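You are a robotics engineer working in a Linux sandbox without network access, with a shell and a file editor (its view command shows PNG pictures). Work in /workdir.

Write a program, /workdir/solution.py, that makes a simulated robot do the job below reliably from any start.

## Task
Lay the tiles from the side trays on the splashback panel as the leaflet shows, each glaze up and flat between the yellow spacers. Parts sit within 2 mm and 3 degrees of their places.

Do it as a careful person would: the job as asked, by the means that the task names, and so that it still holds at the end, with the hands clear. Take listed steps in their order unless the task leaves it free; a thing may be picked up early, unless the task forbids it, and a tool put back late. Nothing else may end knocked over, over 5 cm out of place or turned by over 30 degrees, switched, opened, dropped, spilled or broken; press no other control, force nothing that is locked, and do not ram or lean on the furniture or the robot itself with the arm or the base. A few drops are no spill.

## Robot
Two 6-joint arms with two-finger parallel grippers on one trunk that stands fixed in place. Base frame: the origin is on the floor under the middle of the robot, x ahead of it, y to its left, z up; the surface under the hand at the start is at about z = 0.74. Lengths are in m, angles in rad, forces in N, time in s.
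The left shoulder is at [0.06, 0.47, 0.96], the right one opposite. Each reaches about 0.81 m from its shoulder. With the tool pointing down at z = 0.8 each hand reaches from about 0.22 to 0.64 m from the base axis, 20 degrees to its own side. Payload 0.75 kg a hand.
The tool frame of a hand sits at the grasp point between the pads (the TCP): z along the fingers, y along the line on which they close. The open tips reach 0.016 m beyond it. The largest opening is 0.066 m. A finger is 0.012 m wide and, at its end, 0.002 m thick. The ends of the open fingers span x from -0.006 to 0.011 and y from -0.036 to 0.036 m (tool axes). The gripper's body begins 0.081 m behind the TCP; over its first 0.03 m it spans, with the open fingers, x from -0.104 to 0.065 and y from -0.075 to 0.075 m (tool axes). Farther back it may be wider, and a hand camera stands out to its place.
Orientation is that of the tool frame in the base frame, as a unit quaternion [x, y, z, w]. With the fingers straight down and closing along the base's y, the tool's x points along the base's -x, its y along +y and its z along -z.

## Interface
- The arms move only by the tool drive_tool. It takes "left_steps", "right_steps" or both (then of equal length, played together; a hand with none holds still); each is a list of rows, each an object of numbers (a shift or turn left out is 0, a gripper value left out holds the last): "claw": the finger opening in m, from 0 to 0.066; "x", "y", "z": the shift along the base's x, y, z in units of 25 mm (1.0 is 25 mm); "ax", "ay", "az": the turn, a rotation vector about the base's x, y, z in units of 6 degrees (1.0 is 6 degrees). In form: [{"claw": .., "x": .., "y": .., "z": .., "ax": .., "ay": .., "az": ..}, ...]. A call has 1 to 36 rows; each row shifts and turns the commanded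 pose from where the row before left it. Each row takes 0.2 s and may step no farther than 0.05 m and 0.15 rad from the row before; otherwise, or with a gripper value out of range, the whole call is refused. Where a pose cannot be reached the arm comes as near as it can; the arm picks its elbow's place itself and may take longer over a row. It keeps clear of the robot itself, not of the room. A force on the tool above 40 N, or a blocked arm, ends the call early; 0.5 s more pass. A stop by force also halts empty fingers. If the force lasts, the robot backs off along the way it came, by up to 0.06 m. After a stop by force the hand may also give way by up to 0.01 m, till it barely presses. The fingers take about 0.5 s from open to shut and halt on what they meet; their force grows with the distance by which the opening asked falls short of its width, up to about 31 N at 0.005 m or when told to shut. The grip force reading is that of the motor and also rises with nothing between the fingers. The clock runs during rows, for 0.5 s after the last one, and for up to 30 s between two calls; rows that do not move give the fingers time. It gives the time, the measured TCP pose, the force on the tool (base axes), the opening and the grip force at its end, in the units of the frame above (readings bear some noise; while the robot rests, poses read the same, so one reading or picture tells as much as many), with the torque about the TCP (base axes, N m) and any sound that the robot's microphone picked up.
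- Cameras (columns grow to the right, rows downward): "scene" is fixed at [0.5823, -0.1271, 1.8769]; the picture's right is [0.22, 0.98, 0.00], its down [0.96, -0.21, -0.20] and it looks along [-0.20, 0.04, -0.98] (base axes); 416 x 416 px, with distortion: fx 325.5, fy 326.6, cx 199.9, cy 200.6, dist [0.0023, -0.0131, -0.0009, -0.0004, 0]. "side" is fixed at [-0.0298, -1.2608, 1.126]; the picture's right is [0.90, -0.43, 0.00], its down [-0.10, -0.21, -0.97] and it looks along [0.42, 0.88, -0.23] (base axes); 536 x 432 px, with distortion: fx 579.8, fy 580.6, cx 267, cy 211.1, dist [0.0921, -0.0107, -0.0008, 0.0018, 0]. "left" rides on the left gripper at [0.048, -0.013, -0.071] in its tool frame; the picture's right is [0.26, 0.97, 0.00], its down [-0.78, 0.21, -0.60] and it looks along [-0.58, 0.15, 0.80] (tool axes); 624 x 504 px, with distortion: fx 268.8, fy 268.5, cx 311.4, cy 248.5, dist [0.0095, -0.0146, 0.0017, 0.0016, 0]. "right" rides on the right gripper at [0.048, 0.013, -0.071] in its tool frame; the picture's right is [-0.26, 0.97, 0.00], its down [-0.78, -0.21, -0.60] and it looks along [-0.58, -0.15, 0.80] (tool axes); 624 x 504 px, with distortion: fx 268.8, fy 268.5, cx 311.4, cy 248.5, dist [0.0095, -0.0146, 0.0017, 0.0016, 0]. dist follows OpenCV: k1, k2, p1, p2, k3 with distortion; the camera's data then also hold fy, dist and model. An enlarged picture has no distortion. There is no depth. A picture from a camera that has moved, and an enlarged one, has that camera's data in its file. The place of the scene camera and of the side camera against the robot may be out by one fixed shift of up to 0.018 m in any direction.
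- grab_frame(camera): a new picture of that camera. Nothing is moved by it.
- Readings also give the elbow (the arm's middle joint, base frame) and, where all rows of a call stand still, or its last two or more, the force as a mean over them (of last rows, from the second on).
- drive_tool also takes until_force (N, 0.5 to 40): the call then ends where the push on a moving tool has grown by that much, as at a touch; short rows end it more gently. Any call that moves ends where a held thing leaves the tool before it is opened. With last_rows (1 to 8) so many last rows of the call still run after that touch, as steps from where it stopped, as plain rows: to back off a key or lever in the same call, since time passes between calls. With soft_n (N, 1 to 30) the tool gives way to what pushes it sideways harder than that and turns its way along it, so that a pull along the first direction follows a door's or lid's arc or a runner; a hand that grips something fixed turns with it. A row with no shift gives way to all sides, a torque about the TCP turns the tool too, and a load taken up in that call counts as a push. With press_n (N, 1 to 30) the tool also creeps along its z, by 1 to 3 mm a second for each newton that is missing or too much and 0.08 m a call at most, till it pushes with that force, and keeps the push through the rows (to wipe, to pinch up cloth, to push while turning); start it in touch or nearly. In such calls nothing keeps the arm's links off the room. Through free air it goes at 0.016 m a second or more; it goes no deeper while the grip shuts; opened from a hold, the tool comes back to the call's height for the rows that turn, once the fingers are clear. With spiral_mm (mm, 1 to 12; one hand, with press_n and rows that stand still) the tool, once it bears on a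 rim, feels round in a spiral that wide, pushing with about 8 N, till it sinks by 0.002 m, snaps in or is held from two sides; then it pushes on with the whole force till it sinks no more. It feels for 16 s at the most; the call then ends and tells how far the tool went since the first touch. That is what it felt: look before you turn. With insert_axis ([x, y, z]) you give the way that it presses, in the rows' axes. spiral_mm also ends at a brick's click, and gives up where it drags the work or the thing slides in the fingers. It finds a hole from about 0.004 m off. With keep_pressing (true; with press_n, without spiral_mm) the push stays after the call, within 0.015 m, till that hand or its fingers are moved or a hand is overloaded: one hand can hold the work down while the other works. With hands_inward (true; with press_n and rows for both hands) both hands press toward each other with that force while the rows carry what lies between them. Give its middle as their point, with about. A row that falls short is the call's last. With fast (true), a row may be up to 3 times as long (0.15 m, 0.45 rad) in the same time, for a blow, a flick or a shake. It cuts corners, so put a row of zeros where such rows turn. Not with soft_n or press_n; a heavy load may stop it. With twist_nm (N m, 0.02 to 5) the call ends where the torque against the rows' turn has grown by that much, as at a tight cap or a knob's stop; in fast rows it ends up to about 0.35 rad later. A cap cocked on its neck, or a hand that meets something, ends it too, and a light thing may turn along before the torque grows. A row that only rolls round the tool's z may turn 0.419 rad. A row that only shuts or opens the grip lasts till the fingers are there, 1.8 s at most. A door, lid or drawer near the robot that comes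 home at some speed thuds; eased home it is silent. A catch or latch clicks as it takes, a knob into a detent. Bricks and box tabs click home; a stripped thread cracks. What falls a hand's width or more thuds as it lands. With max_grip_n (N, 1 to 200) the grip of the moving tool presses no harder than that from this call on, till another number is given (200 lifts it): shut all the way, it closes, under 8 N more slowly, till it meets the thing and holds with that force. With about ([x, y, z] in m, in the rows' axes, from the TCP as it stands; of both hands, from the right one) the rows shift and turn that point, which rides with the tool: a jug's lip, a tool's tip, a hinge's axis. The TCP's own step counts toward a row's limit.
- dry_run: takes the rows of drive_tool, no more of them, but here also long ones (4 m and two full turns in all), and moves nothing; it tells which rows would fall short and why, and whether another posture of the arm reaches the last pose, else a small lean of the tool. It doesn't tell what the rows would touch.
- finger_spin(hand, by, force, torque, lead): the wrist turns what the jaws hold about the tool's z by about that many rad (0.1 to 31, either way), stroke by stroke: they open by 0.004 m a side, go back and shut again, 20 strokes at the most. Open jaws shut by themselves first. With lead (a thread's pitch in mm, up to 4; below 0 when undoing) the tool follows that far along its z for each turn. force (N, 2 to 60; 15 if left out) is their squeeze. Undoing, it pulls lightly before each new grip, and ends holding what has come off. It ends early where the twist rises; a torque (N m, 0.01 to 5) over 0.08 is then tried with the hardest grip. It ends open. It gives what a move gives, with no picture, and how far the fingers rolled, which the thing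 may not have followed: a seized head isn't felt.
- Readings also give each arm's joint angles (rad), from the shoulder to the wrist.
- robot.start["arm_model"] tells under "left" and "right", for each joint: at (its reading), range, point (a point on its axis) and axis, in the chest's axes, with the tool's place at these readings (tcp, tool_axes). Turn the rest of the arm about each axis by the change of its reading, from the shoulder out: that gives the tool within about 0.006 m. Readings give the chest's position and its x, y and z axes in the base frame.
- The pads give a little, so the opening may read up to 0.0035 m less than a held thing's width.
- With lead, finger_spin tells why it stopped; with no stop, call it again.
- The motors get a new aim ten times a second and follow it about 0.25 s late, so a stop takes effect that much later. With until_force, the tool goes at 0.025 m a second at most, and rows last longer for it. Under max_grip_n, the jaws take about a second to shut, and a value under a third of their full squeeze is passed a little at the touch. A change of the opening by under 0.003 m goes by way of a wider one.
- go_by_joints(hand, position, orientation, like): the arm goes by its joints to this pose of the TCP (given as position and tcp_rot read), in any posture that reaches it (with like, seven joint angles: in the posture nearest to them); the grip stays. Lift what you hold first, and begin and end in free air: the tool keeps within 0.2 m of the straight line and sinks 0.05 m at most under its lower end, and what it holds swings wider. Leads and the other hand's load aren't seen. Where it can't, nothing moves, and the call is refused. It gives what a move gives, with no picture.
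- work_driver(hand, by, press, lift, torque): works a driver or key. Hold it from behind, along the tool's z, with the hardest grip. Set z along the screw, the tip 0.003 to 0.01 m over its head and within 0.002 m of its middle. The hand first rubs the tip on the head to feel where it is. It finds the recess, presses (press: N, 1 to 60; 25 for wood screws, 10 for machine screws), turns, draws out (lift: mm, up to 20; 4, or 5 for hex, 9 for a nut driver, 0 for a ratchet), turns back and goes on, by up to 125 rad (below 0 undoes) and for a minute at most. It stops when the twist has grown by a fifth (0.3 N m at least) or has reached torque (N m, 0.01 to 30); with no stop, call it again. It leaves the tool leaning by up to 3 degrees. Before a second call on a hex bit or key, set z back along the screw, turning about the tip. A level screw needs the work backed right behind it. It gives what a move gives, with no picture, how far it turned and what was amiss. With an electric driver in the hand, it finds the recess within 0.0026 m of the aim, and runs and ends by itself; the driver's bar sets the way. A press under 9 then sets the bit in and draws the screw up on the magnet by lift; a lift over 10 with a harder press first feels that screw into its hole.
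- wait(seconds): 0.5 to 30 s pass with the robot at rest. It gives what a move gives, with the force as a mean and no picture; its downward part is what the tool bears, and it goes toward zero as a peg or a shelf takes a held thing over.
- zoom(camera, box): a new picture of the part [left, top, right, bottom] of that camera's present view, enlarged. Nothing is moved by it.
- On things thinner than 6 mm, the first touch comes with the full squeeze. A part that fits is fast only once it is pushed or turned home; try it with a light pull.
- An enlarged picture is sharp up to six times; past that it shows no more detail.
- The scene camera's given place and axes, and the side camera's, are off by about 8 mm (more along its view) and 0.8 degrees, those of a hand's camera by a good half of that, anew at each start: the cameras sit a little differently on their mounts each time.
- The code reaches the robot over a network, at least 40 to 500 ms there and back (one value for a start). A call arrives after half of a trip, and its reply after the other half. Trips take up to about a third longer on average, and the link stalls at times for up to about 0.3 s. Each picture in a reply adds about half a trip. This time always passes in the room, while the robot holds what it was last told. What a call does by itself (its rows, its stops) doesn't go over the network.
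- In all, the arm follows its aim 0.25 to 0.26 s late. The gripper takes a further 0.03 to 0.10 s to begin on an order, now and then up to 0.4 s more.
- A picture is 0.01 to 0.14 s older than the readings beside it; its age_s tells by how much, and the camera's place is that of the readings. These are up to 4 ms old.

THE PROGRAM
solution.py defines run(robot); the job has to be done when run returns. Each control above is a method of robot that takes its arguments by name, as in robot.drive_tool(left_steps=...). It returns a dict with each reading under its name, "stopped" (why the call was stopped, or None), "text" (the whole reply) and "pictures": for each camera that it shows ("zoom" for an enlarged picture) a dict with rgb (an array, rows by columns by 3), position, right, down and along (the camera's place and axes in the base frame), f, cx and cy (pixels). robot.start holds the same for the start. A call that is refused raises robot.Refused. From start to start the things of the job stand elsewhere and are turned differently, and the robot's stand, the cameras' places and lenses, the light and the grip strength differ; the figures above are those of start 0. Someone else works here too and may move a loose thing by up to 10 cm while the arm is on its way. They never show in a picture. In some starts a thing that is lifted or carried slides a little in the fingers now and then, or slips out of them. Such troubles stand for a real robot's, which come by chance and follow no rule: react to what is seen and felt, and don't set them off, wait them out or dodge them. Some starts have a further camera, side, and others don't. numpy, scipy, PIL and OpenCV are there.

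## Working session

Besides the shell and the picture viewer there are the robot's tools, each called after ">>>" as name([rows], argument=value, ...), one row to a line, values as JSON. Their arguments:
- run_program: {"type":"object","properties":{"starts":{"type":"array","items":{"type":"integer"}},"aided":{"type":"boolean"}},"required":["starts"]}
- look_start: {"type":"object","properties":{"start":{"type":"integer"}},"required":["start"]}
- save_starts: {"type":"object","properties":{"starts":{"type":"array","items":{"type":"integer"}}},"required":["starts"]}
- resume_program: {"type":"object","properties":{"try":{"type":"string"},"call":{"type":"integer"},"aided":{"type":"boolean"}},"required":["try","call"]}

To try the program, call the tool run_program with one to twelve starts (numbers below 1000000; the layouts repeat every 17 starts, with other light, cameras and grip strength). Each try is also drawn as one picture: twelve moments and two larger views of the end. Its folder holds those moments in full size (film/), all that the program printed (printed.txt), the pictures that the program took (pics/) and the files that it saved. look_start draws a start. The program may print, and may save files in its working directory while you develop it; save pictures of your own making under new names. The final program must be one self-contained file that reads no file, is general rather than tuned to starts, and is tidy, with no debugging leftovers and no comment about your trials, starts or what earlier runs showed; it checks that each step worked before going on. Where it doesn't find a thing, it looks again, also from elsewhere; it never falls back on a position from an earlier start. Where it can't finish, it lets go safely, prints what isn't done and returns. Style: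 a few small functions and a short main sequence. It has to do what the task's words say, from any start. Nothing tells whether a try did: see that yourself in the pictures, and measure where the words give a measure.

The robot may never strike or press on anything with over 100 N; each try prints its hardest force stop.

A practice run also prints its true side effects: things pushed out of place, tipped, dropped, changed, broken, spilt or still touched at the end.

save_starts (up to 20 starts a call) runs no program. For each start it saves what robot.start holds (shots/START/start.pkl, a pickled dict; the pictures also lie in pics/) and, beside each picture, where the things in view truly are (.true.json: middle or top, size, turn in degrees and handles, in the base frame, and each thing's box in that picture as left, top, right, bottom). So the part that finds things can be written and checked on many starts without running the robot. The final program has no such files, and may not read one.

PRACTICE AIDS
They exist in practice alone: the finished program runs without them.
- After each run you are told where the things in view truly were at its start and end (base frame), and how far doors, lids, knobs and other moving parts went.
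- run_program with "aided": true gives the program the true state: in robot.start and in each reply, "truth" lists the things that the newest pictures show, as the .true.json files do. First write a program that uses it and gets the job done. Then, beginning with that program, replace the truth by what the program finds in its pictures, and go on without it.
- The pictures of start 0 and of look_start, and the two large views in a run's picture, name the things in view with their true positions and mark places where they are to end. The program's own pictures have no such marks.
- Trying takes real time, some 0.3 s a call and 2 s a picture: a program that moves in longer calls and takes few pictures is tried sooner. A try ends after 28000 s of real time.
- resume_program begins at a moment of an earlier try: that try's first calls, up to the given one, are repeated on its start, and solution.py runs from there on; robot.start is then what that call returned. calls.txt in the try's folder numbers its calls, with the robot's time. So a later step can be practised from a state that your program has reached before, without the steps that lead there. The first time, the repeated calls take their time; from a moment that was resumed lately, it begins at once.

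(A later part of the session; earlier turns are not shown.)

View /workdir/v/scene0.png

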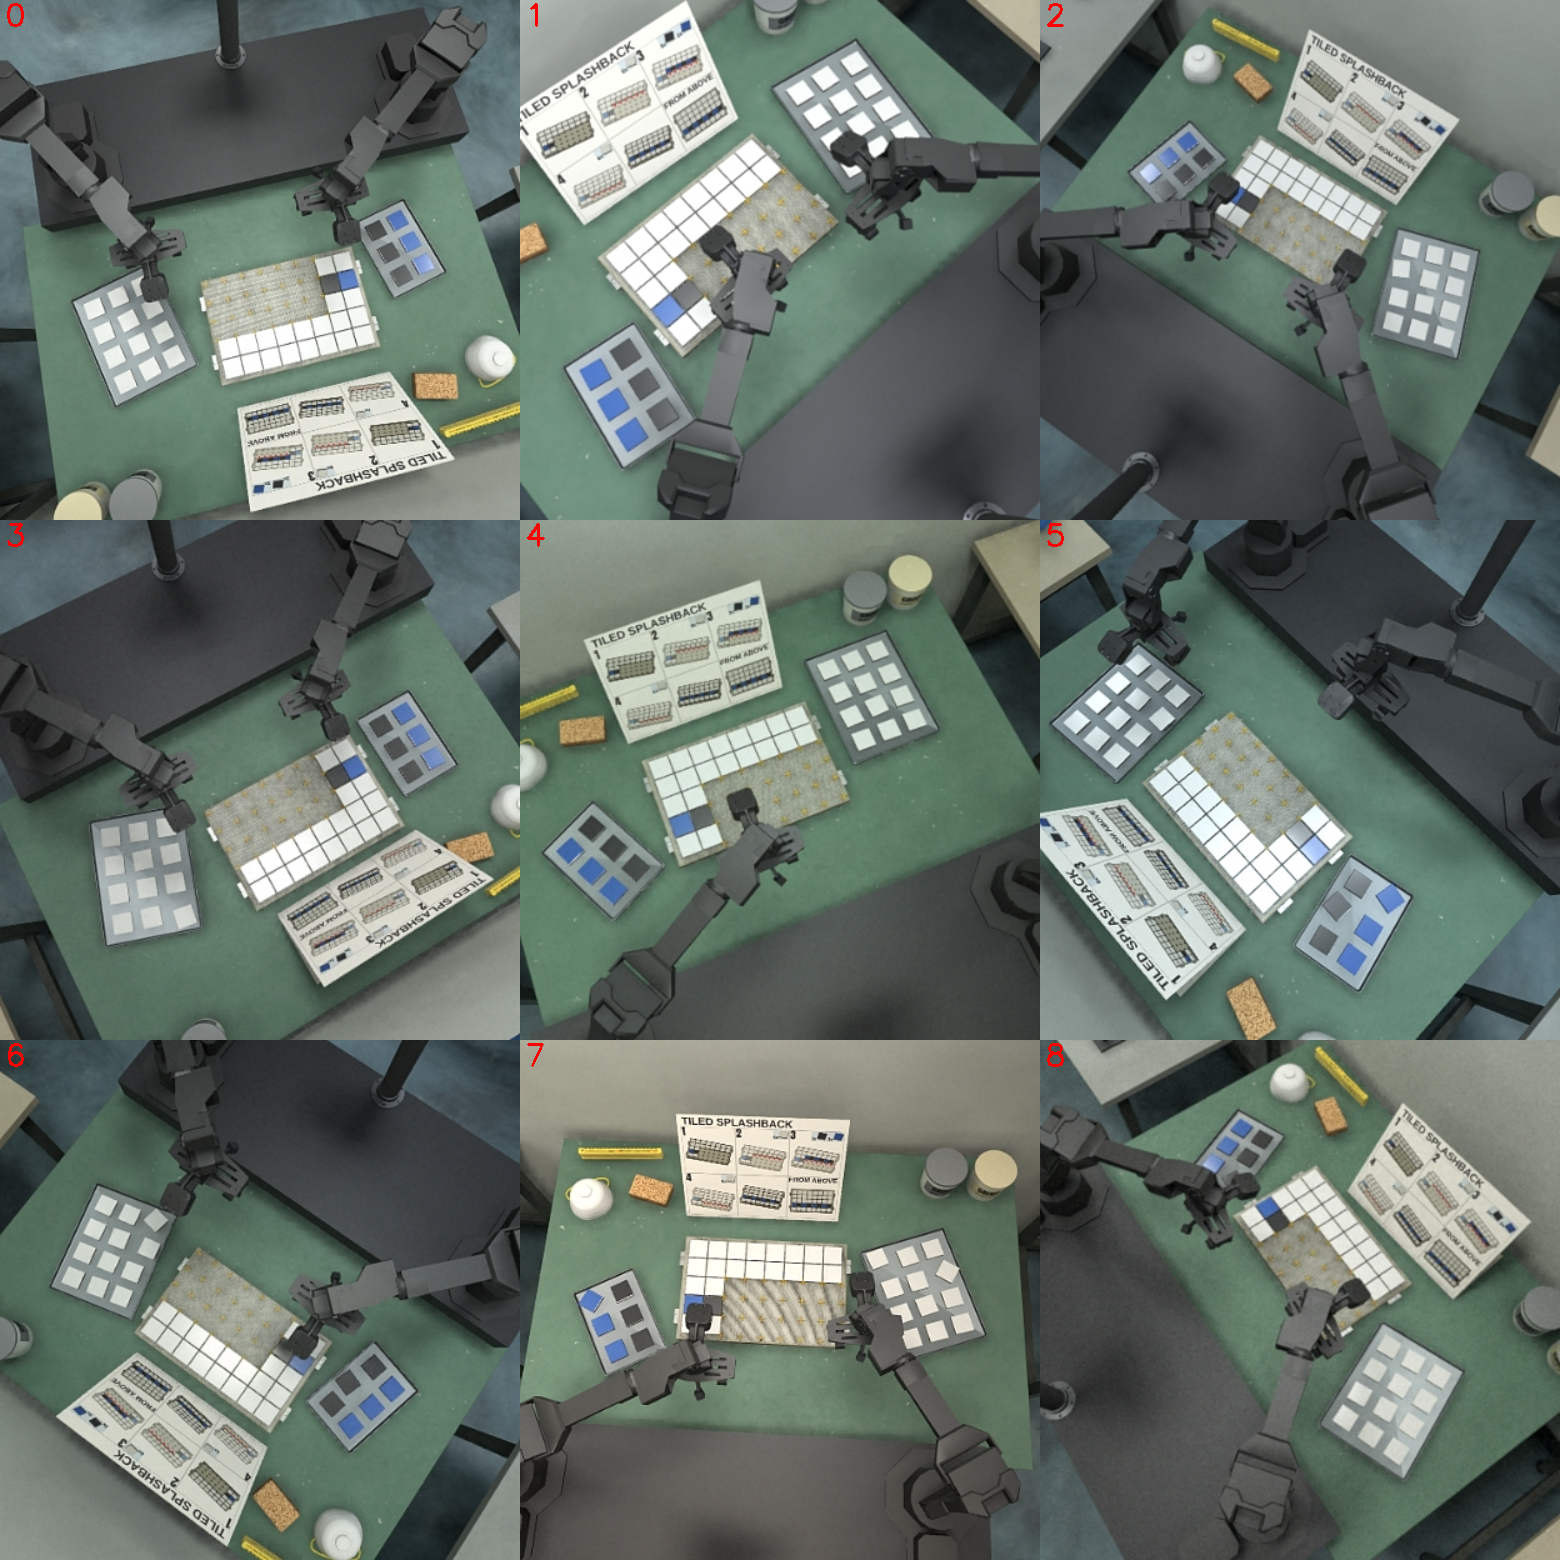

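View /workdir/v/scene1.png

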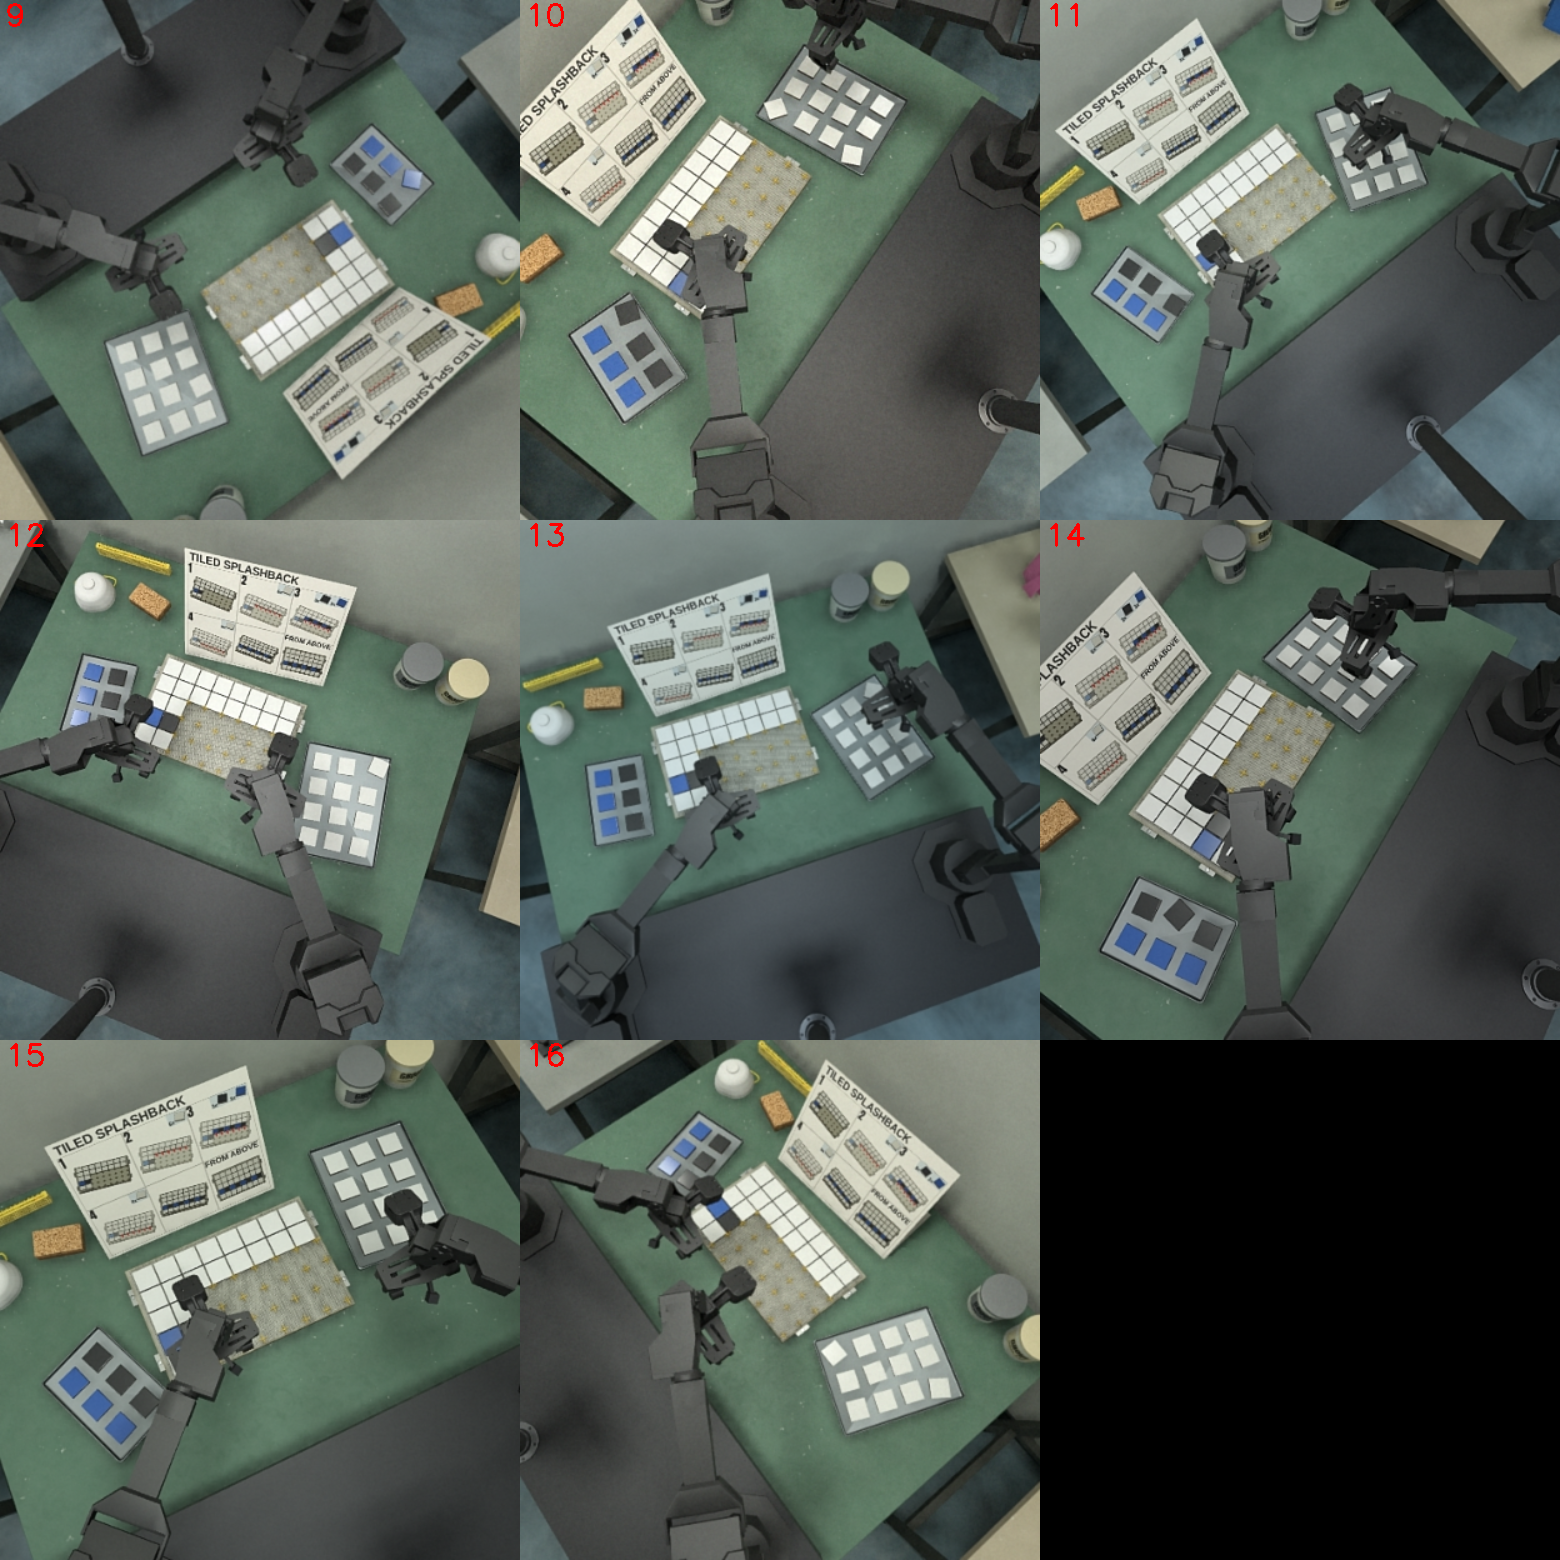

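```bash
cd /workdir; cat > tr.py <<'E'
import json,glob
for i in range(17):
    T={}
    for f in glob.glob(f'shots/{i}/pics/*.true.json'):
        for t in json.load(open(f))['things']:
            T[(t['name'],tuple(t.get('centre',[])))]=t
    print('start',i,len(T), set(k for t in T.values() for k in t))
    for c in ['black','blue','white']:
        print('  ',c,' '.join(f"({t['centre'][0]:.3f},{t['centre'][1]:.3f},{t['centre'][2]:.3f},{t['yaw']%90:.0f}{',T%d'%t['tilt'] if t['tilt'] else ''})" for k,t in sorted(T.items()) if c in k[0]))
    print('  other',[k for k in T if 'tile' not in k[0]], set(tuple(t['size']) for t in T.values()))
E
python3 tr.py
cat > solution.py <<'E'
import numpy as np, cv2
def run(robot):
    s=robot.start
    p=s['pictures']['scene']
    for cam,box in [('side',[290,100,450,250]),('side',[200,200,360,280]),('side',[240,240,470,350]),('scene',[180,290,370,410]),('scene',[150,190,310,320]),('right',[380,90,560,240]),('left',[200,140,400,350]),('left',[80,320,320,504]),('right',[90,80,370,340])]:
        r=robot.zoom(camera=cam,box=box)
        z=r['pictures']['zoom']
        print(cam,box,z['rgb'].shape,{k:v for k,v in z.items() if k!='rgb'})
        print(r['text'])
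    r=robot.grab_frame(camera='left')
    print(r['text'], r.keys())
    r=robot.drive_tool(left_steps=[{'z':1}])
    print(r['text'], r.keys(), r['pictures'].keys())
    print(r.get('truth'))
    r=robot.dry_run(left_steps=[{'x':20}])
    print(r)
E
```

```text
start 0 16 {'tilt', 'foot_top_z', 'box', 'size', 'yaw', 'name', 'centre'}
   black (0.376,0.293,0.749,13) (0.446,0.310,0.749,13) (0.517,0.326,0.749,14)
   blue (0.361,0.363,0.749,14) (0.430,0.379,0.749,12) (0.500,0.395,0.749,10)
   white (0.395,-0.459,0.749,12) (0.411,-0.528,0.749,11) (0.465,-0.442,0.749,15) (0.482,-0.512,0.749,11) (0.517,-0.357,0.749,15) (0.532,-0.425,0.749,13) (0.550,-0.495,0.749,13) (0.586,-0.340,0.749,14) (0.603,-0.408,0.749,16) (0.621,-0.478,0.749,13)
  other [] {(0.048, 0.048, 0.01)}
start 1 16 {'tilt', 'foot_top_z', 'box', 'size', 'yaw', 'name', 'centre'}
   black (0.346,0.310,0.749,82) (0.417,0.301,0.749,83) (0.489,0.292,0.749,84)
   blue (0.356,0.381,0.749,83) (0.426,0.372,0.749,82) (0.498,0.362,0.749,80)
   white (0.461,-0.488,0.749,78) (0.473,-0.417,0.749,79) (0.533,-0.500,0.749,79) (0.544,-0.428,0.749,83) (0.602,-0.510,0.749,80) (0.613,-0.440,0.749,80) (0.625,-0.370,0.749,82) (0.668,-0.528,0.749,80) (0.684,-0.451,0.749,84) (0.695,-0.382,0.749,82)
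  other [] {(0.048, 0.048, 0.01)}
start 2 16 {'tilt', 'foot_top_z', 'box', 'size', 'yaw', 'name', 'centre'}
   black (0.399,0.397,0.749,75) (0.469,0.379,0.749,76) (0.540,0.361,0.749,77)
   blue (0.418,0.465,0.749,77) (0.487,0.448,0.749,75) (0.556,0.430,0.749,73)
   white (0.448,-0.416,0.749,15) (0.468,-0.485,0.749,14) (0.517,-0.396,0.749,18) (0.538,-0.465,0.749,14) (0.568,-0.294,0.749,25) (0.584,-0.376,0.749,16) (0.605,-0.444,0.749,16) (0.633,-0.288,0.749,17) (0.653,-0.355,0.749,19) (0.675,-0.423,0.749,16)
  other [] {(0.048, 0.048, 0.01)}
start 3 16 {'tilt', 'foot_top_z', 'box', 'size', 'yaw', 'name', 'centre'}
   black (0.431,0.299,0.749,1) (0.504,0.300,0.749,1) (0.576,0.302,0.749,2)
   blue (0.431,0.370,0.749,2) (0.502,0.372,0.749,0) (0.574,0.373,0.749,88)
   white (0.348,-0.465,0.749,69) (0.371,-0.397,0.749,70) (0.417,-0.488,0.749,69) (0.439,-0.419,0.749,73) (0.484,-0.510,0.749,71) (0.506,-0.442,0.749,71) (0.529,-0.375,0.749,73) (0.553,-0.533,0.749,71) (0.574,-0.464,0.749,74) (0.613,-0.391,0.749,81)
  other [] {(0.048, 0.048, 0.01)}
start 4 16 {'tilt', 'foot_top_z', 'box', 'size', 'yaw', 'name', 'centre'}
   black (0.444,0.307,0.749,27) (0.508,0.340,0.749,28) (0.572,0.373,0.749,29)
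   blue (0.412,0.370,0.749,28) (0.474,0.403,0.749,27) (0.538,0.436,0.749,25)
   white (0.539,-0.398,0.749,89) (0.540,-0.469,0.749,88) (0.611,-0.397,0.749,3) (0.612,-0.469,0.749,89) (0.681,-0.396,0.749,0) (0.681,-0.325,0.749,2) (0.683,-0.467,0.749,0) (0.752,-0.325,0.749,2) (0.753,-0.394,0.749,4) (0.756,-0.466,0.749,0)
  other [] {(0.048, 0.048, 0.01)}
start 5 16 {'tilt', 'foot_top_z', 'box', 'size', 'yaw', 'name', 'centre'}
   black (0.472,0.292,0.749,13) (0.541,0.295,0.749,89) (0.613,0.326,0.749,15)
   blue (0.441,0.365,0.749,80) (0.526,0.379,0.749,13) (0.596,0.395,0.749,11)
   white (0.490,-0.429,0.749,6) (0.499,-0.500,0.749,5) (0.561,-0.419,0.749,10) (0.571,-0.491,0.749,6) (0.621,-0.340,0.749,9) (0.630,-0.410,0.749,7) (0.641,-0.480,0.749,7) (0.692,-0.330,0.749,9) (0.702,-0.399,0.749,11) (0.713,-0.470,0.749,7)
  other [] {(0.048, 0.048, 0.01)}
start 6 16 {'tilt', 'foot_top_z', 'box', 'size', 'yaw', 'name', 'centre'}
   black (0.395,0.384,0.749,76) (0.467,0.352,0.749,71) (0.536,0.349,0.749,77)
   blue (0.414,0.453,0.749,77) (0.483,0.436,0.749,75) (0.552,0.418,0.749,73)
   white (0.442,-0.387,0.749,12) (0.459,-0.456,0.749,11) (0.512,-0.369,0.749,16) (0.530,-0.439,0.749,12) (0.563,-0.284,0.749,15) (0.580,-0.352,0.749,13) (0.598,-0.422,0.749,13) (0.633,-0.267,0.749,15) (0.650,-0.335,0.749,17) (0.668,-0.404,0.749,14)
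  other [] {(0.048, 0.048, 0.01)}
start 7 16 {'tilt', 'foot_top_z', 'box', 'size', 'yaw', 'name', 'centre'}
   black (0.399,0.248,0.749,28) (0.462,0.282,0.749,29) (0.526,0.317,0.749,30)
   blue (0.366,0.311,0.749,29) (0.433,0.355,0.749,30) (0.495,0.396,0.749,65)
   white (0.463,-0.517,0.749,18) (0.487,-0.584,0.749,17) (0.531,-0.492,0.749,22) (0.556,-0.560,0.749,18) (0.573,-0.402,0.749,21) (0.596,-0.469,0.749,19) (0.628,-0.550,0.749,62) (0.654,-0.362,0.749,25) (0.664,-0.444,0.749,23) (0.690,-0.511,0.749,20)
  other [] {(0.048, 0.048, 0.01)}
start 8 16 {'tilt', 'foot_top_z', 'box', 'size', 'yaw', 'name', 'centre'}
   black (0.466,0.307,0.749,83) (0.543,0.346,0.749,23) (0.610,0.374,0.749,24)
   blue (0.450,0.385,0.749,23) (0.515,0.412,0.749,22) (0.582,0.440,0.749,20)
   white (0.365,-0.476,0.749,21) (0.393,-0.543,0.749,20) (0.432,-0.449,0.749,24) (0.460,-0.515,0.749,20) (0.470,-0.357,0.749,24) (0.496,-0.422,0.749,22) (0.525,-0.488,0.749,22) (0.536,-0.330,0.749,23) (0.563,-0.394,0.749,25) (0.592,-0.460,0.749,22)
  other [] {(0.048, 0.048, 0.01)}
start 9 16 {'tilt', 'foot_top_z', 'box', 'size', 'yaw', 'name', 'centre'}
   black (0.359,0.318,0.749,9) (0.431,0.330,0.749,10) (0.507,0.331,0.749,4)
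   blue (0.349,0.389,0.749,10) (0.419,0.401,0.749,9) (0.486,0.424,0.749,43)
   white (0.427,-0.477,0.749,73) (0.444,-0.408,0.749,74) (0.497,-0.496,0.749,74) (0.514,-0.425,0.749,78) (0.565,-0.512,0.749,75) (0.582,-0.443,0.749,75) (0.608,-0.363,0.749,82) (0.636,-0.530,0.749,76) (0.652,-0.460,0.749,79) (0.669,-0.392,0.749,77)
  other [] {(0.048, 0.048, 0.01)}
start 10 16 {'tilt', 'foot_top_z', 'box', 'size', 'yaw', 'name', 'centre'}
   black (0.423,0.360,0.749,71) (0.492,0.338,0.749,72) (0.565,0.294,0.749,56)
   blue (0.447,0.427,0.749,73) (0.514,0.405,0.749,71) (0.582,0.383,0.749,69)
   white (0.362,-0.422,0.749,2) (0.366,-0.493,0.749,1) (0.434,-0.417,0.749,6) (0.439,-0.489,0.749,2) (0.500,-0.342,0.749,5) (0.503,-0.413,0.749,3) (0.509,-0.484,0.749,3) (0.576,-0.408,0.749,7) (0.582,-0.479,0.749,3) (0.585,-0.328,0.749,54)
  other [] {(0.048, 0.048, 0.01)}
start 11 16 {'tilt', 'foot_top_z', 'box', 'size', 'yaw', 'name', 'centre'}
   black (0.455,0.325,0.749,19) (0.544,0.344,0.749,17) (0.614,0.365,0.749,18)
   blue (0.456,0.392,0.749,17) (0.524,0.412,0.749,16) (0.593,0.433,0.749,14)
   white (0.336,-0.432,0.749,68) (0.359,-0.364,0.749,69) (0.404,-0.456,0.749,69) (0.427,-0.388,0.749,73) (0.471,-0.479,0.749,70) (0.493,-0.411,0.749,70) (0.519,-0.327,0.749,74) (0.540,-0.502,0.749,71) (0.562,-0.434,0.749,74) (0.585,-0.368,0.749,72)
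  other [] {(0.048, 0.048, 0.01)}
start 12 16 {'tilt', 'foot_top_z', 'box', 'size', 'yaw', 'name', 'centre'}
   black (0.427,0.297,0.749,8) (0.498,0.308,0.749,9) (0.570,0.319,0.749,10)
   blue (0.418,0.368,0.749,9) (0.487,0.379,0.749,8) (0.558,0.389,0.749,6)
   white (0.351,-0.429,0.749,7) (0.363,-0.500,0.749,6) (0.422,-0.418,0.749,11) (0.434,-0.489,0.749,7) (0.480,-0.337,0.749,10) (0.491,-0.406,0.749,8) (0.504,-0.477,0.749,9) (0.551,-0.325,0.749,10) (0.563,-0.394,0.749,12) (0.593,-0.481,0.749,86)
  other [] {(0.048, 0.048, 0.01)}
start 13 16 {'tilt', 'foot_top_z', 'box', 'size', 'yaw', 'name', 'centre'}
   black (0.433,0.324,0.749,84) (0.505,0.317,0.749,84) (0.577,0.309,0.749,85)
   blue (0.442,0.395,0.749,85) (0.512,0.388,0.749,83) (0.584,0.380,0.749,81)
   white (0.363,-0.444,0.749,13) (0.381,-0.513,0.749,12) (0.432,-0.425,0.749,17) (0.451,-0.495,0.749,13) (0.482,-0.339,0.749,16) (0.500,-0.407,0.749,14) (0.519,-0.476,0.749,14) (0.552,-0.321,0.749,16) (0.570,-0.388,0.749,18) (0.598,-0.468,0.749,59)
  other [] {(0.048, 0.048, 0.01)}
start 14 16 {'tilt', 'foot_top_z', 'box', 'size', 'yaw', 'name', 'centre'}
   black (0.389,0.274,0.749,9) (0.464,0.273,0.749,79) (0.532,0.296,0.749,10)
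   blue (0.380,0.345,0.749,10) (0.449,0.356,0.749,8) (0.520,0.367,0.749,6)
   white (0.368,-0.492,0.749,79) (0.378,-0.421,0.749,80) (0.439,-0.503,0.749,80) (0.449,-0.431,0.749,84) (0.509,-0.512,0.749,81) (0.518,-0.441,0.749,81) (0.529,-0.372,0.749,83) (0.581,-0.523,0.749,81) (0.590,-0.451,0.749,85) (0.600,-0.382,0.749,83)
  other [] {(0.048, 0.048, 0.01)}
start 15 16 {'tilt', 'foot_top_z', 'box', 'size', 'yaw', 'name', 'centre'}
   black (0.402,0.327,0.749,23) (0.468,0.356,0.749,24) (0.535,0.385,0.749,25)
   blue (0.375,0.392,0.749,25) (0.439,0.421,0.749,23) (0.505,0.450,0.749,21)
   white (0.506,-0.421,0.749,82) (0.512,-0.350,0.749,83) (0.578,-0.428,0.749,83) (0.584,-0.356,0.749,87) (0.648,-0.433,0.749,85) (0.653,-0.361,0.749,84) (0.660,-0.291,0.749,86) (0.721,-0.439,0.749,85) (0.725,-0.367,0.749,88) (0.731,-0.297,0.749,86)
  other [] {(0.048, 0.048, 0.01)}
start 16 16 {'tilt', 'foot_top_z', 'box', 'size', 'yaw', 'name', 'centre'}
   black (0.483,0.350,0.749,15) (0.553,0.370,0.749,16) (0.623,0.389,0.749,17)
   blue (0.466,0.419,0.749,16) (0.533,0.439,0.749,15) (0.603,0.458,0.749,13)
   white (0.449,-0.421,0.749,66) (0.474,-0.355,0.749,67) (0.516,-0.448,0.749,67) (0.542,-0.380,0.749,71) (0.582,-0.473,0.749,69) (0.607,-0.405,0.749,68) (0.633,-0.340,0.749,70) (0.644,-0.508,0.749,55) (0.675,-0.431,0.749,72) (0.699,-0.366,0.749,70)
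  other [] {(0.048, 0.048, 0.01)}
```

>>> run_program(starts=[0], aided=true)

```text
start 0: the program ran to its end; ended at 4 s after 12 calls; force stops 0; side effects: none; picture: runs/002_start0/film.png
truly, at the start (base frame, m): small black tile middle [0.517, 0.326, 0.749], turned -76.0 degrees; small black tile middle [0.446, 0.31, 0.749], turned -77.0 degrees; small black tile middle [0.376, 0.293, 0.749], turned -77.0 degrees; small blue tile middle [0.5, 0.395, 0.749], turned -80.0 degrees; small blue tile middle [0.43, 0.379, 0.749], turned -78.0 degrees; small blue tile middle [0.361, 0.363, 0.749], turned -76.0 degrees; small white tile middle [0.621, -0.478, 0.749], turned -77.0 degrees; small white tile middle [0.55, -0.495, 0.749], turned -77.0 degrees; small white tile middle [0.482, -0.512, 0.749], turned -79.0 degrees; small white tile middle [0.411, -0.528, 0.749], turned -79.0 degrees; small white tile middle [0.603, -0.408, 0.749], turned -74.0 degrees; small white tile middle [0.532, -0.425, 0.749], turned -77.0 degrees; small white tile middle [0.465, -0.442, 0.749], turned -75.0 degrees; small white tile middle [0.395, -0.459, 0.749], turned -78.0 degrees; small white tile middle [0.586, -0.34, 0.749], turned -76.0 degrees; small white tile middle [0.517, -0.357, 0.749], turned -75.0 degrees
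truly, at the end (base frame, m): small black tile middle [0.517, 0.326, 0.749], turned -76.0 degrees; small black tile middle [0.446, 0.31, 0.749], turned -77.0 degrees; small black tile middle [0.376, 0.293, 0.749], turned -77.0 degrees; small blue tile middle [0.5, 0.395, 0.749], turned -80.0 degrees; small blue tile middle [0.43, 0.379, 0.749], turned -78.0 degrees; small blue tile middle [0.361, 0.363, 0.749], turned -76.0 degrees; small white tile middle [0.621, -0.478, 0.749], turned -77.0 degrees; small white tile middle [0.55, -0.495, 0.749], turned -77.0 degrees; small white tile middle [0.482, -0.512, 0.749], turned -79.0 degrees; small white tile middle [0.411, -0.528, 0.749], turned -79.0 degrees; small white tile middle [0.603, -0.408, 0.749], turned -74.0 degrees; small white tile middle [0.532, -0.425, 0.749], turned -77.0 degrees; small white tile middle [0.465, -0.442, 0.749], turned -75.0 degrees; small white tile middle [0.395, -0.459, 0.749], turned -78.0 degrees; small white tile middle [0.586, -0.34, 0.749], turned -76.0 degrees; small white tile middle [0.517, -0.357, 0.749], turned -75.0 degrees
the arm is stretched; short by 0.384 m and 0.0 rad; no clear posture reaches the last pose from here)', 'truth': [{'name': 'small black tile', 'centre': [0.517, 0.326, 0.749], 'size': [0.048, 0.048, 0.01], 'yaw': -76.0, 'tilt': 0, 'foot_top_z': [0.744, 0.754]}, {'name': 'small black tile', 'centre': [0.446, 0.31, 0.749], 'size': [0.048, 0.048, 0.01], 'yaw': -77.0, 'tilt': 0, 'foot_top_z': [0.744, 0.754]}, {'name': 'small black tile', 'centre': [0.376, 0.293, 0.749], 'size': [0.048, 0.048, 0.01], 'yaw': -77.0, 'tilt': 0, 'foot_top_z': [0.744, 0.754]}, {'name': 'small blue tile', 'centre': [0.5, 0.395, 0.749], 'size': [0.048, 0.048, 0.01], 'yaw': -80.0, 'tilt':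 0, 'foot_top_z': [0.744, 0.754]}, {'name': 'small blue tile', 'centre': [0.43, 0.379, 0.749], 'size': [0.048, 0.048, 0.01], 'yaw': -78.0, 'tilt': 0, 'foot_top_z': [0.744, 0.754]}, {'name': 'small blue tile', 'centre': [0.361, 0.363, 0.749], 'size': [0.048, 0.048, 0.01], 'yaw': -76.0, 'tilt': 0, 'foot_top_z': [0.744, 0.754]}, {'name': 'small white tile', 'centre': [0.621, -0.478, 0.749], 'size': [0.048, 0.048, 0.01], 'yaw': -77.0, 'tilt': 0, 'foot_top_z': [0.744, 0.754]}, {'name': 'small white tile', 'centre': [0.55, -0.495, 0.749], 'size': [0.048, 0.048, 0.01], 'yaw': -77.0, 'tilt': 0, 'foot_top_z': [0.744, 0.754]}, {'name': 'small white tile', 'centre': [0.482, -0.512, 0.749], 'size': [0.048, 0.048, 0.01], 'yaw': -79.0, 'tilt': 0, 'foot_top_z': [0.744, 0.754]}, {'name': 'small white tile', 'centre': [0.411, -0.528, 0.749], 'size': [0.048, 0.048, 0.01], 'yaw': -79.0, 'tilt': 0, 'foot_top_z': [0.744, 0.754]}, {'name': 'small white tile', 'centre': [0.603, -0.408, 0.749], 'size': [0.048, 0.048, 0.01], 'yaw': -74.0, 'tilt': 0, 'foot_top_z': [0.744, 0.754]}, {'name': 'small white tile', 'centre': [0.532, -0.425, 0.749], 'size': [0.048, 0.048, 0.01], 'yaw': -77.0, 'tilt': 0, 'foot_top_z': [0.744, 0.754]}, {'name': 'small white tile', 'centre': [0.465, -0.442, 0.749], 'size': [0.048, 0.048, 0.01], 'yaw': -75.0, 'tilt': 0, 'foot_top_z': [0.744, 0.754]}, {'name': 'small white tile', 'centre': [0.395, -0.459, 0.749], 'size': [0.048, 0.048, 0.01], 'yaw': -78.0, 'tilt': 0, 'foot_top_z': [0.744, 0.754]}, {'name': 'small white tile', 'centre': [0.586, -0.34, 0.749], 'size': [0.048, 0.048, 0.01], 'yaw': -76.0, 'tilt': 0, 'foot_top_z': [0.744, 0.754]}, {'name': 'small white tile', 'centre': [0.517, -0.357, 0.749], 'size': [0.048, 0.048, 0.01], 'yaw': -75.0, 'tilt': 0, 'foot_top_z': [0.744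, 0.754]}], 'pictures': {}}
```

```bash
cd /workdir; ls runs/ runs/002_start0 runs/002_start0/*/; cut -c1-900 runs/002_start0/printed.txt | head -120; cat runs/002_start0/calls.txt
```

```text
runs/:
002_start0

runs/002_start0:
calls.txt
film
film.png
pics
printed.txt
solution.py

runs/002_start0/film/:
00_0s.png
01_0s.png
02_0s.png
03_0s.png
04_0s.png
05_0s.png
06_4s.png
07_4s.png
08_4s.png
09_4s.png
10_4s.png
11_4s.png

runs/002_start0/pics/:
000_left.json
000_left.png
000_right.json
000_right.png
000_scene.json
000_scene.png
000_side.json
000_side.png
001_zoom.json
001_zoom.png
002_zoom.json
002_zoom.png
003_zoom.json
003_zoom.png
004_zoom.json
004_zoom.png
005_zoom.json
005_zoom.png
006_zoom.json
006_zoom.png
007_zoom.json
007_zoom.png
008_zoom.json
008_zoom.png
009_zoom.json
009_zoom.png
010_left.json
010_left.png
side [290, 100, 450, 250] (434, 536, 3) {'position': array([-0.0298, -1.2608,  1.126 ]), 'right': array([ 0.9008, -0.4342,  0.    ]), 'down': array([-0.1004, -0.2083, -0.9729]), 'along': array([ 0.4225,  0.8764, -0.2313]), 'f': 1685.4, 'cx': -28.4, 'cy': 321.0, 'age_s': 0.024}
2.91 times; it has an f, cx and cy of its own
side [200, 200, 360, 280] (434, 536, 3) {'position': array([-0.0298, -1.2608,  1.126 ]), 'right': array([ 0.9008, -0.4342,  0.    ]), 'down': array([-0.1004, -0.2083, -0.9729]), 'along': array([ 0.4225,  0.8764, -0.2313]), 'f': 1946.2, 'cx': 224.7, 'cy': 120.0, 'age_s': 0.021}
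3.36 times; it has an f, cx and cy of its own
side [240, 240, 470, 350] (434, 536, 3) {'position': array([-0.0298, -1.2608,  1.126 ]), 'right': array([ 0.9008, -0.4342,  0.    ]), 'down': array([-0.1004, -0.2083, -0.9729]), 'along': array([ 0.4225,  0.8764, -0.2313]), 'f': 1366.2, 'cx': 63.6, 'cy': 20.6, 'age_s': 0.038}
2.36 times; it has an f, cx and cy of its own
scene [180, 290, 370, 410] (416, 416, 3) {'position': array([ 0.5823, -0.1271,  1.8769]), 'right': array([0.2162, 0.9763, 0.    ]), 'down': array([ 0.9564, -0.2118, -0.2012]), 'along': array([-0.1964,  0.0435, -0.9796]), 'f': 708.2, 'cx': 43.2, 'cy': -60.6, 'age_s': 0.042}
2.18 times; it has an f, cx and cy of its own
scene [150, 190, 310, 320] (416, 416, 3) {'position': array([ 0.5823, -0.1271,  1.8769]), 'right': array([0.2162, 0.9763, 0.    ]), 'down': array([ 0.9564, -0.2118, -0.2012]), 'along': array([-0.1964,  0.0435, -0.9796]), 'f': 845.3, 'cx': 129.6, 'cy': 66.7, 'age_s': 0.016}
2.60 times; it has an f, cx and cy of its own
right [380, 90, 560, 240] (503, 624, 3) {'position': array([ 0.3111, -0.2754,  1.0587]), 'right': array([ 0.2529,  0.9674, -0.012 ]), 'down': array([ 0.7833, -0.1975,  0.5895]), 'along': array([ 0.5679, -0.1584, -0.8077]), 'f': 888.3, 'cx': -214.8, 'cy': 531.1, 'age_s': 0.021}
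3.30 times; it has an f, cx and cy of its own
left [200, 140, 400, 350] (503, 624, 3) {'position': array([0.292 , 0.0828, 1.0684]), 'right': array([-0.2512,  0.9679,  0.0109]), 'down': array([0.782 , 0.1962, 0.5915]), 'along': array([ 0.5704,  0.1571, -0.8062]), 'f': 643.0, 'cx': 339.8, 'cy': 260.5, 'age_s': 0.016}
2.39 times; it has an f, cx and cy of its own
left [80, 320, 320, 504] (503, 624, 3) {'position': array([0.292 , 0.0828, 1.0684]), 'right': array([-0.2512,  0.9679,  0.0109]), 'down': array([0.782 , 0.1962, 0.5915]), 'along': array([ 0.5704,  0.1571, -0.8062]), 'f': 678.6, 'cx': 602.3, 'cy': -169.6, 'age_s': 0.034}
2.52 times; it has an f, cx and cy of its own
right [90, 80, 370, 340] (503, 624, 3) {'position': array([ 0.3111, -0.2754,  1.0587]), 'right': array([ 0.2529,  0.9674, -0.0121]), 'down': array([ 0.7833, -0.1975,  0.5894]), 'along': array([ 0.5678, -0.1585, -0.8077]), 'f': 514.6, 'cx': 470.9, 'cy': 327.7, 'age_s': 0.029}
1.91 times; it has an f, cx and cy of its own
taken dict_keys(['stopped', 'text', 'taken', 'truth', 'pictures'])
clock: 3.3
left_position: [0.3389, 0.0961, 1.0161]
left_tcp_rot: [0.003, 1.0, 0.008, -0.007]
left_force: [-3.3, 5.0, -5.5]
left_wrist_torque: [-0.14, -0.19, -0.03]
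left_width: 0.066
left_gripper_force: 0.1
left_joint angles: [0.929, 0.396, 0.0, 1.168, 0.002, 1.599, 0.922]
left_elbow: [0.1621, 0.3332, 1.2141]
right_position: [0.3578, -0.2894, 0.9866]
right_tcp_rot: [-0.002, 1.0, -0.004, -0.006]
right_force: [-1.9, -0.4, -0.6]
right_wrist_torque: [0.17, -0.25, -0.01]
right_width: 0.066
right_gripper_force: 0.0
right_joint angles: [0.545, 0.003, 0.0, 1.815, 0.0, 1.339, 0.541]
right_elbow: [0.112, -0.439, 1.26]
left joints allow a turn about the tool's z of: [3.84, -2.094]
chest position: [0.0, 0.0, 0.96]
chest axes: [[1.0, 0.0, 0.0], [0.0, 1.0, 0.0], [0.0, 0.0, 1.0]] dict_keys(['stopped', 'text', 'clock', 'left_position', 'left_tcp_rot', 'left_force', 'left_wrist_torque', 'left_width', 'left_gripper_force', 'left_joint angles', 'left_elbow', 'right_position', 'right_tcp_rot', 'right_force', 'right_wrist_torque', 'right_width', 'right_gripper_force', 'right_joint angles', 'right_elbow', "left joints allow a turn about the tool's z of", 'chest position', 'chest axes', 'truth', 'pictures']) dict_keys([])
[{'name': 'small black tile', 'centre': [0.517, 0.326, 0.749], 'size': [0.048, 0.048, 0.01], 'yaw': -76.0, 'tilt': 0, 'foot_top_z': [0.744, 0.754]}, {'name': 'small black tile', 'centre': [0.446, 0.31, 0.749], 'size': [0.048, 0.048, 0.01], 'yaw': -77.0, 'tilt': 0, 'foot_top_z': [0.744, 0.754]}, {'name': 'small black tile', 'centre': [0.376, 0.293, 0.749], 'size': [0.048, 0.048, 0.01], 'yaw': -77.0, 'tilt': 0, 'foot_top_z': [0.744, 0.754]}, {'name': 'small blue tile', 'centre': [0.5, 0.395, 0.749], 'size': [0.048, 0.048, 0.01], 'yaw': -80.0, 'tilt': 0, 'foot_top_z': [0.744, 0.754]}, {'name': 'small blue tile', 'centre': [0.43, 0.379, 0.749], 'size': [0.048, 0.048, 0.01], 'yaw': -78.0, 'tilt': 0, 'foot_top_z': [0.744, 0.754]}, {'name': 'small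 blue tile', 'centre': [0.361, 0.363, 0.749], 'size': [0.048, 0.048, 0.01], 'yaw': -76.0, 'tilt': 0, 'foot_top_z': [0.744, 0.754]}, {'name': 'small wh
{'stopped': None, 'text': 'left hand would fall short: row 1 (row 1: the arm is stretched; short by 0.384 m and 0.0 rad; no clear posture reaches the last pose from here)', 'left hand would fall short': 'row 1 (row 1: the arm is stretched; short by 0.384 m and 0.0 rad; no clear posture reaches the last pose from here)', 'truth': [{'name': 'small black tile', 'centre': [0.517, 0.326, 0.749], 'size': [0.048, 0.048, 0.01], 'yaw': -76.0, 'tilt': 0, 'foot_top_z': [0.744, 0.754]}, {'name': 'small black tile', 'centre': [0.446, 0.31, 0.749], 'size': [0.048, 0.048, 0.01], 'yaw': -77.0, 'tilt': 0, 'foot_top_z': [0.744, 0.754]}, {'name': 'small black tile', 'centre': [0.376, 0.293, 0.749], 'size': [0.048, 0.048, 0.01], 'yaw': -77.0, 'tilt': 0, 'foot_top_z': [0.744, 0.754]}, {'name': 'small blue tile', 'centre': [0.5, 0.395, 0.749], 'size': [0.048, 0.048, 0.01], 'yaw': -80.0, 'tilt': 0, 'foot_top_z
1 0.1 s zoom
2 0.3 s zoom
3 0.6 s zoom
4 0.8 s zoom
5 1.1 s zoom
6 1.3 s zoom
7 1.6 s zoom
8 1.8 s zoom
9 2.1 s zoom
10 2.3 s grab_frame
11 3.3 s drive_tool
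12 3.5 s dry_run
```

View /workdir/runs/002_start0/film.png

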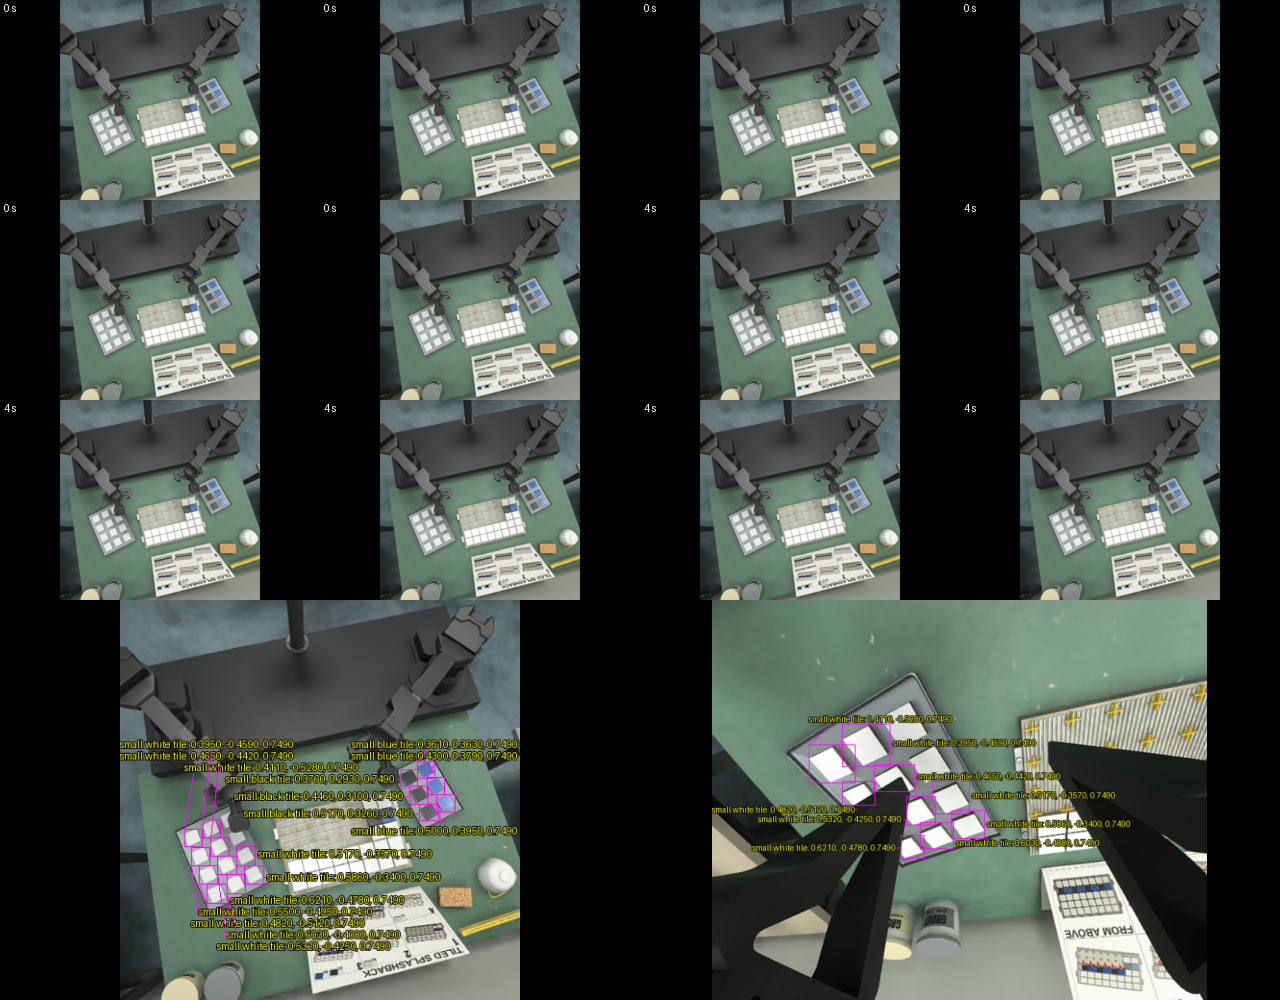

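```bash
cd /workdir; cat > m.py <<'E'
import cv2,numpy as np,sys
# usage: m.py out cols width files...
out,cols,w=sys.argv[1],int(sys.argv[2]),int(sys.argv[3]); ims=[]
for f in sys.argv[4:]:
    im=cv2.imread(f); im=cv2.resize(im,(w,int(im.shape[0]*w/im.shape[1])),interpolation=cv2.INTER_AREA if w<im.shape[1] else cv2.INTER_CUBIC)
    cv2.putText(im,f.split('/')[-1][:-4],(3,14),0,.5,(0,0,255),1); ims.append(im)
h=max(i.shape[0] for i in ims)
ims=[np.pad(i,((0,h-i.shape[0]),(0,0),(0,0))) for i in ims]
while len(ims)%cols: ims.append(ims[0]*0)
cv2.imwrite(out,np.vstack([np.hstack(ims[i:i+cols]) for i in range(0,len(ims),cols)]))
E
python3 m.py v/a.png 3 600 runs/002_start0/pics/00?_zoom.png
```

```text
(no output)
```

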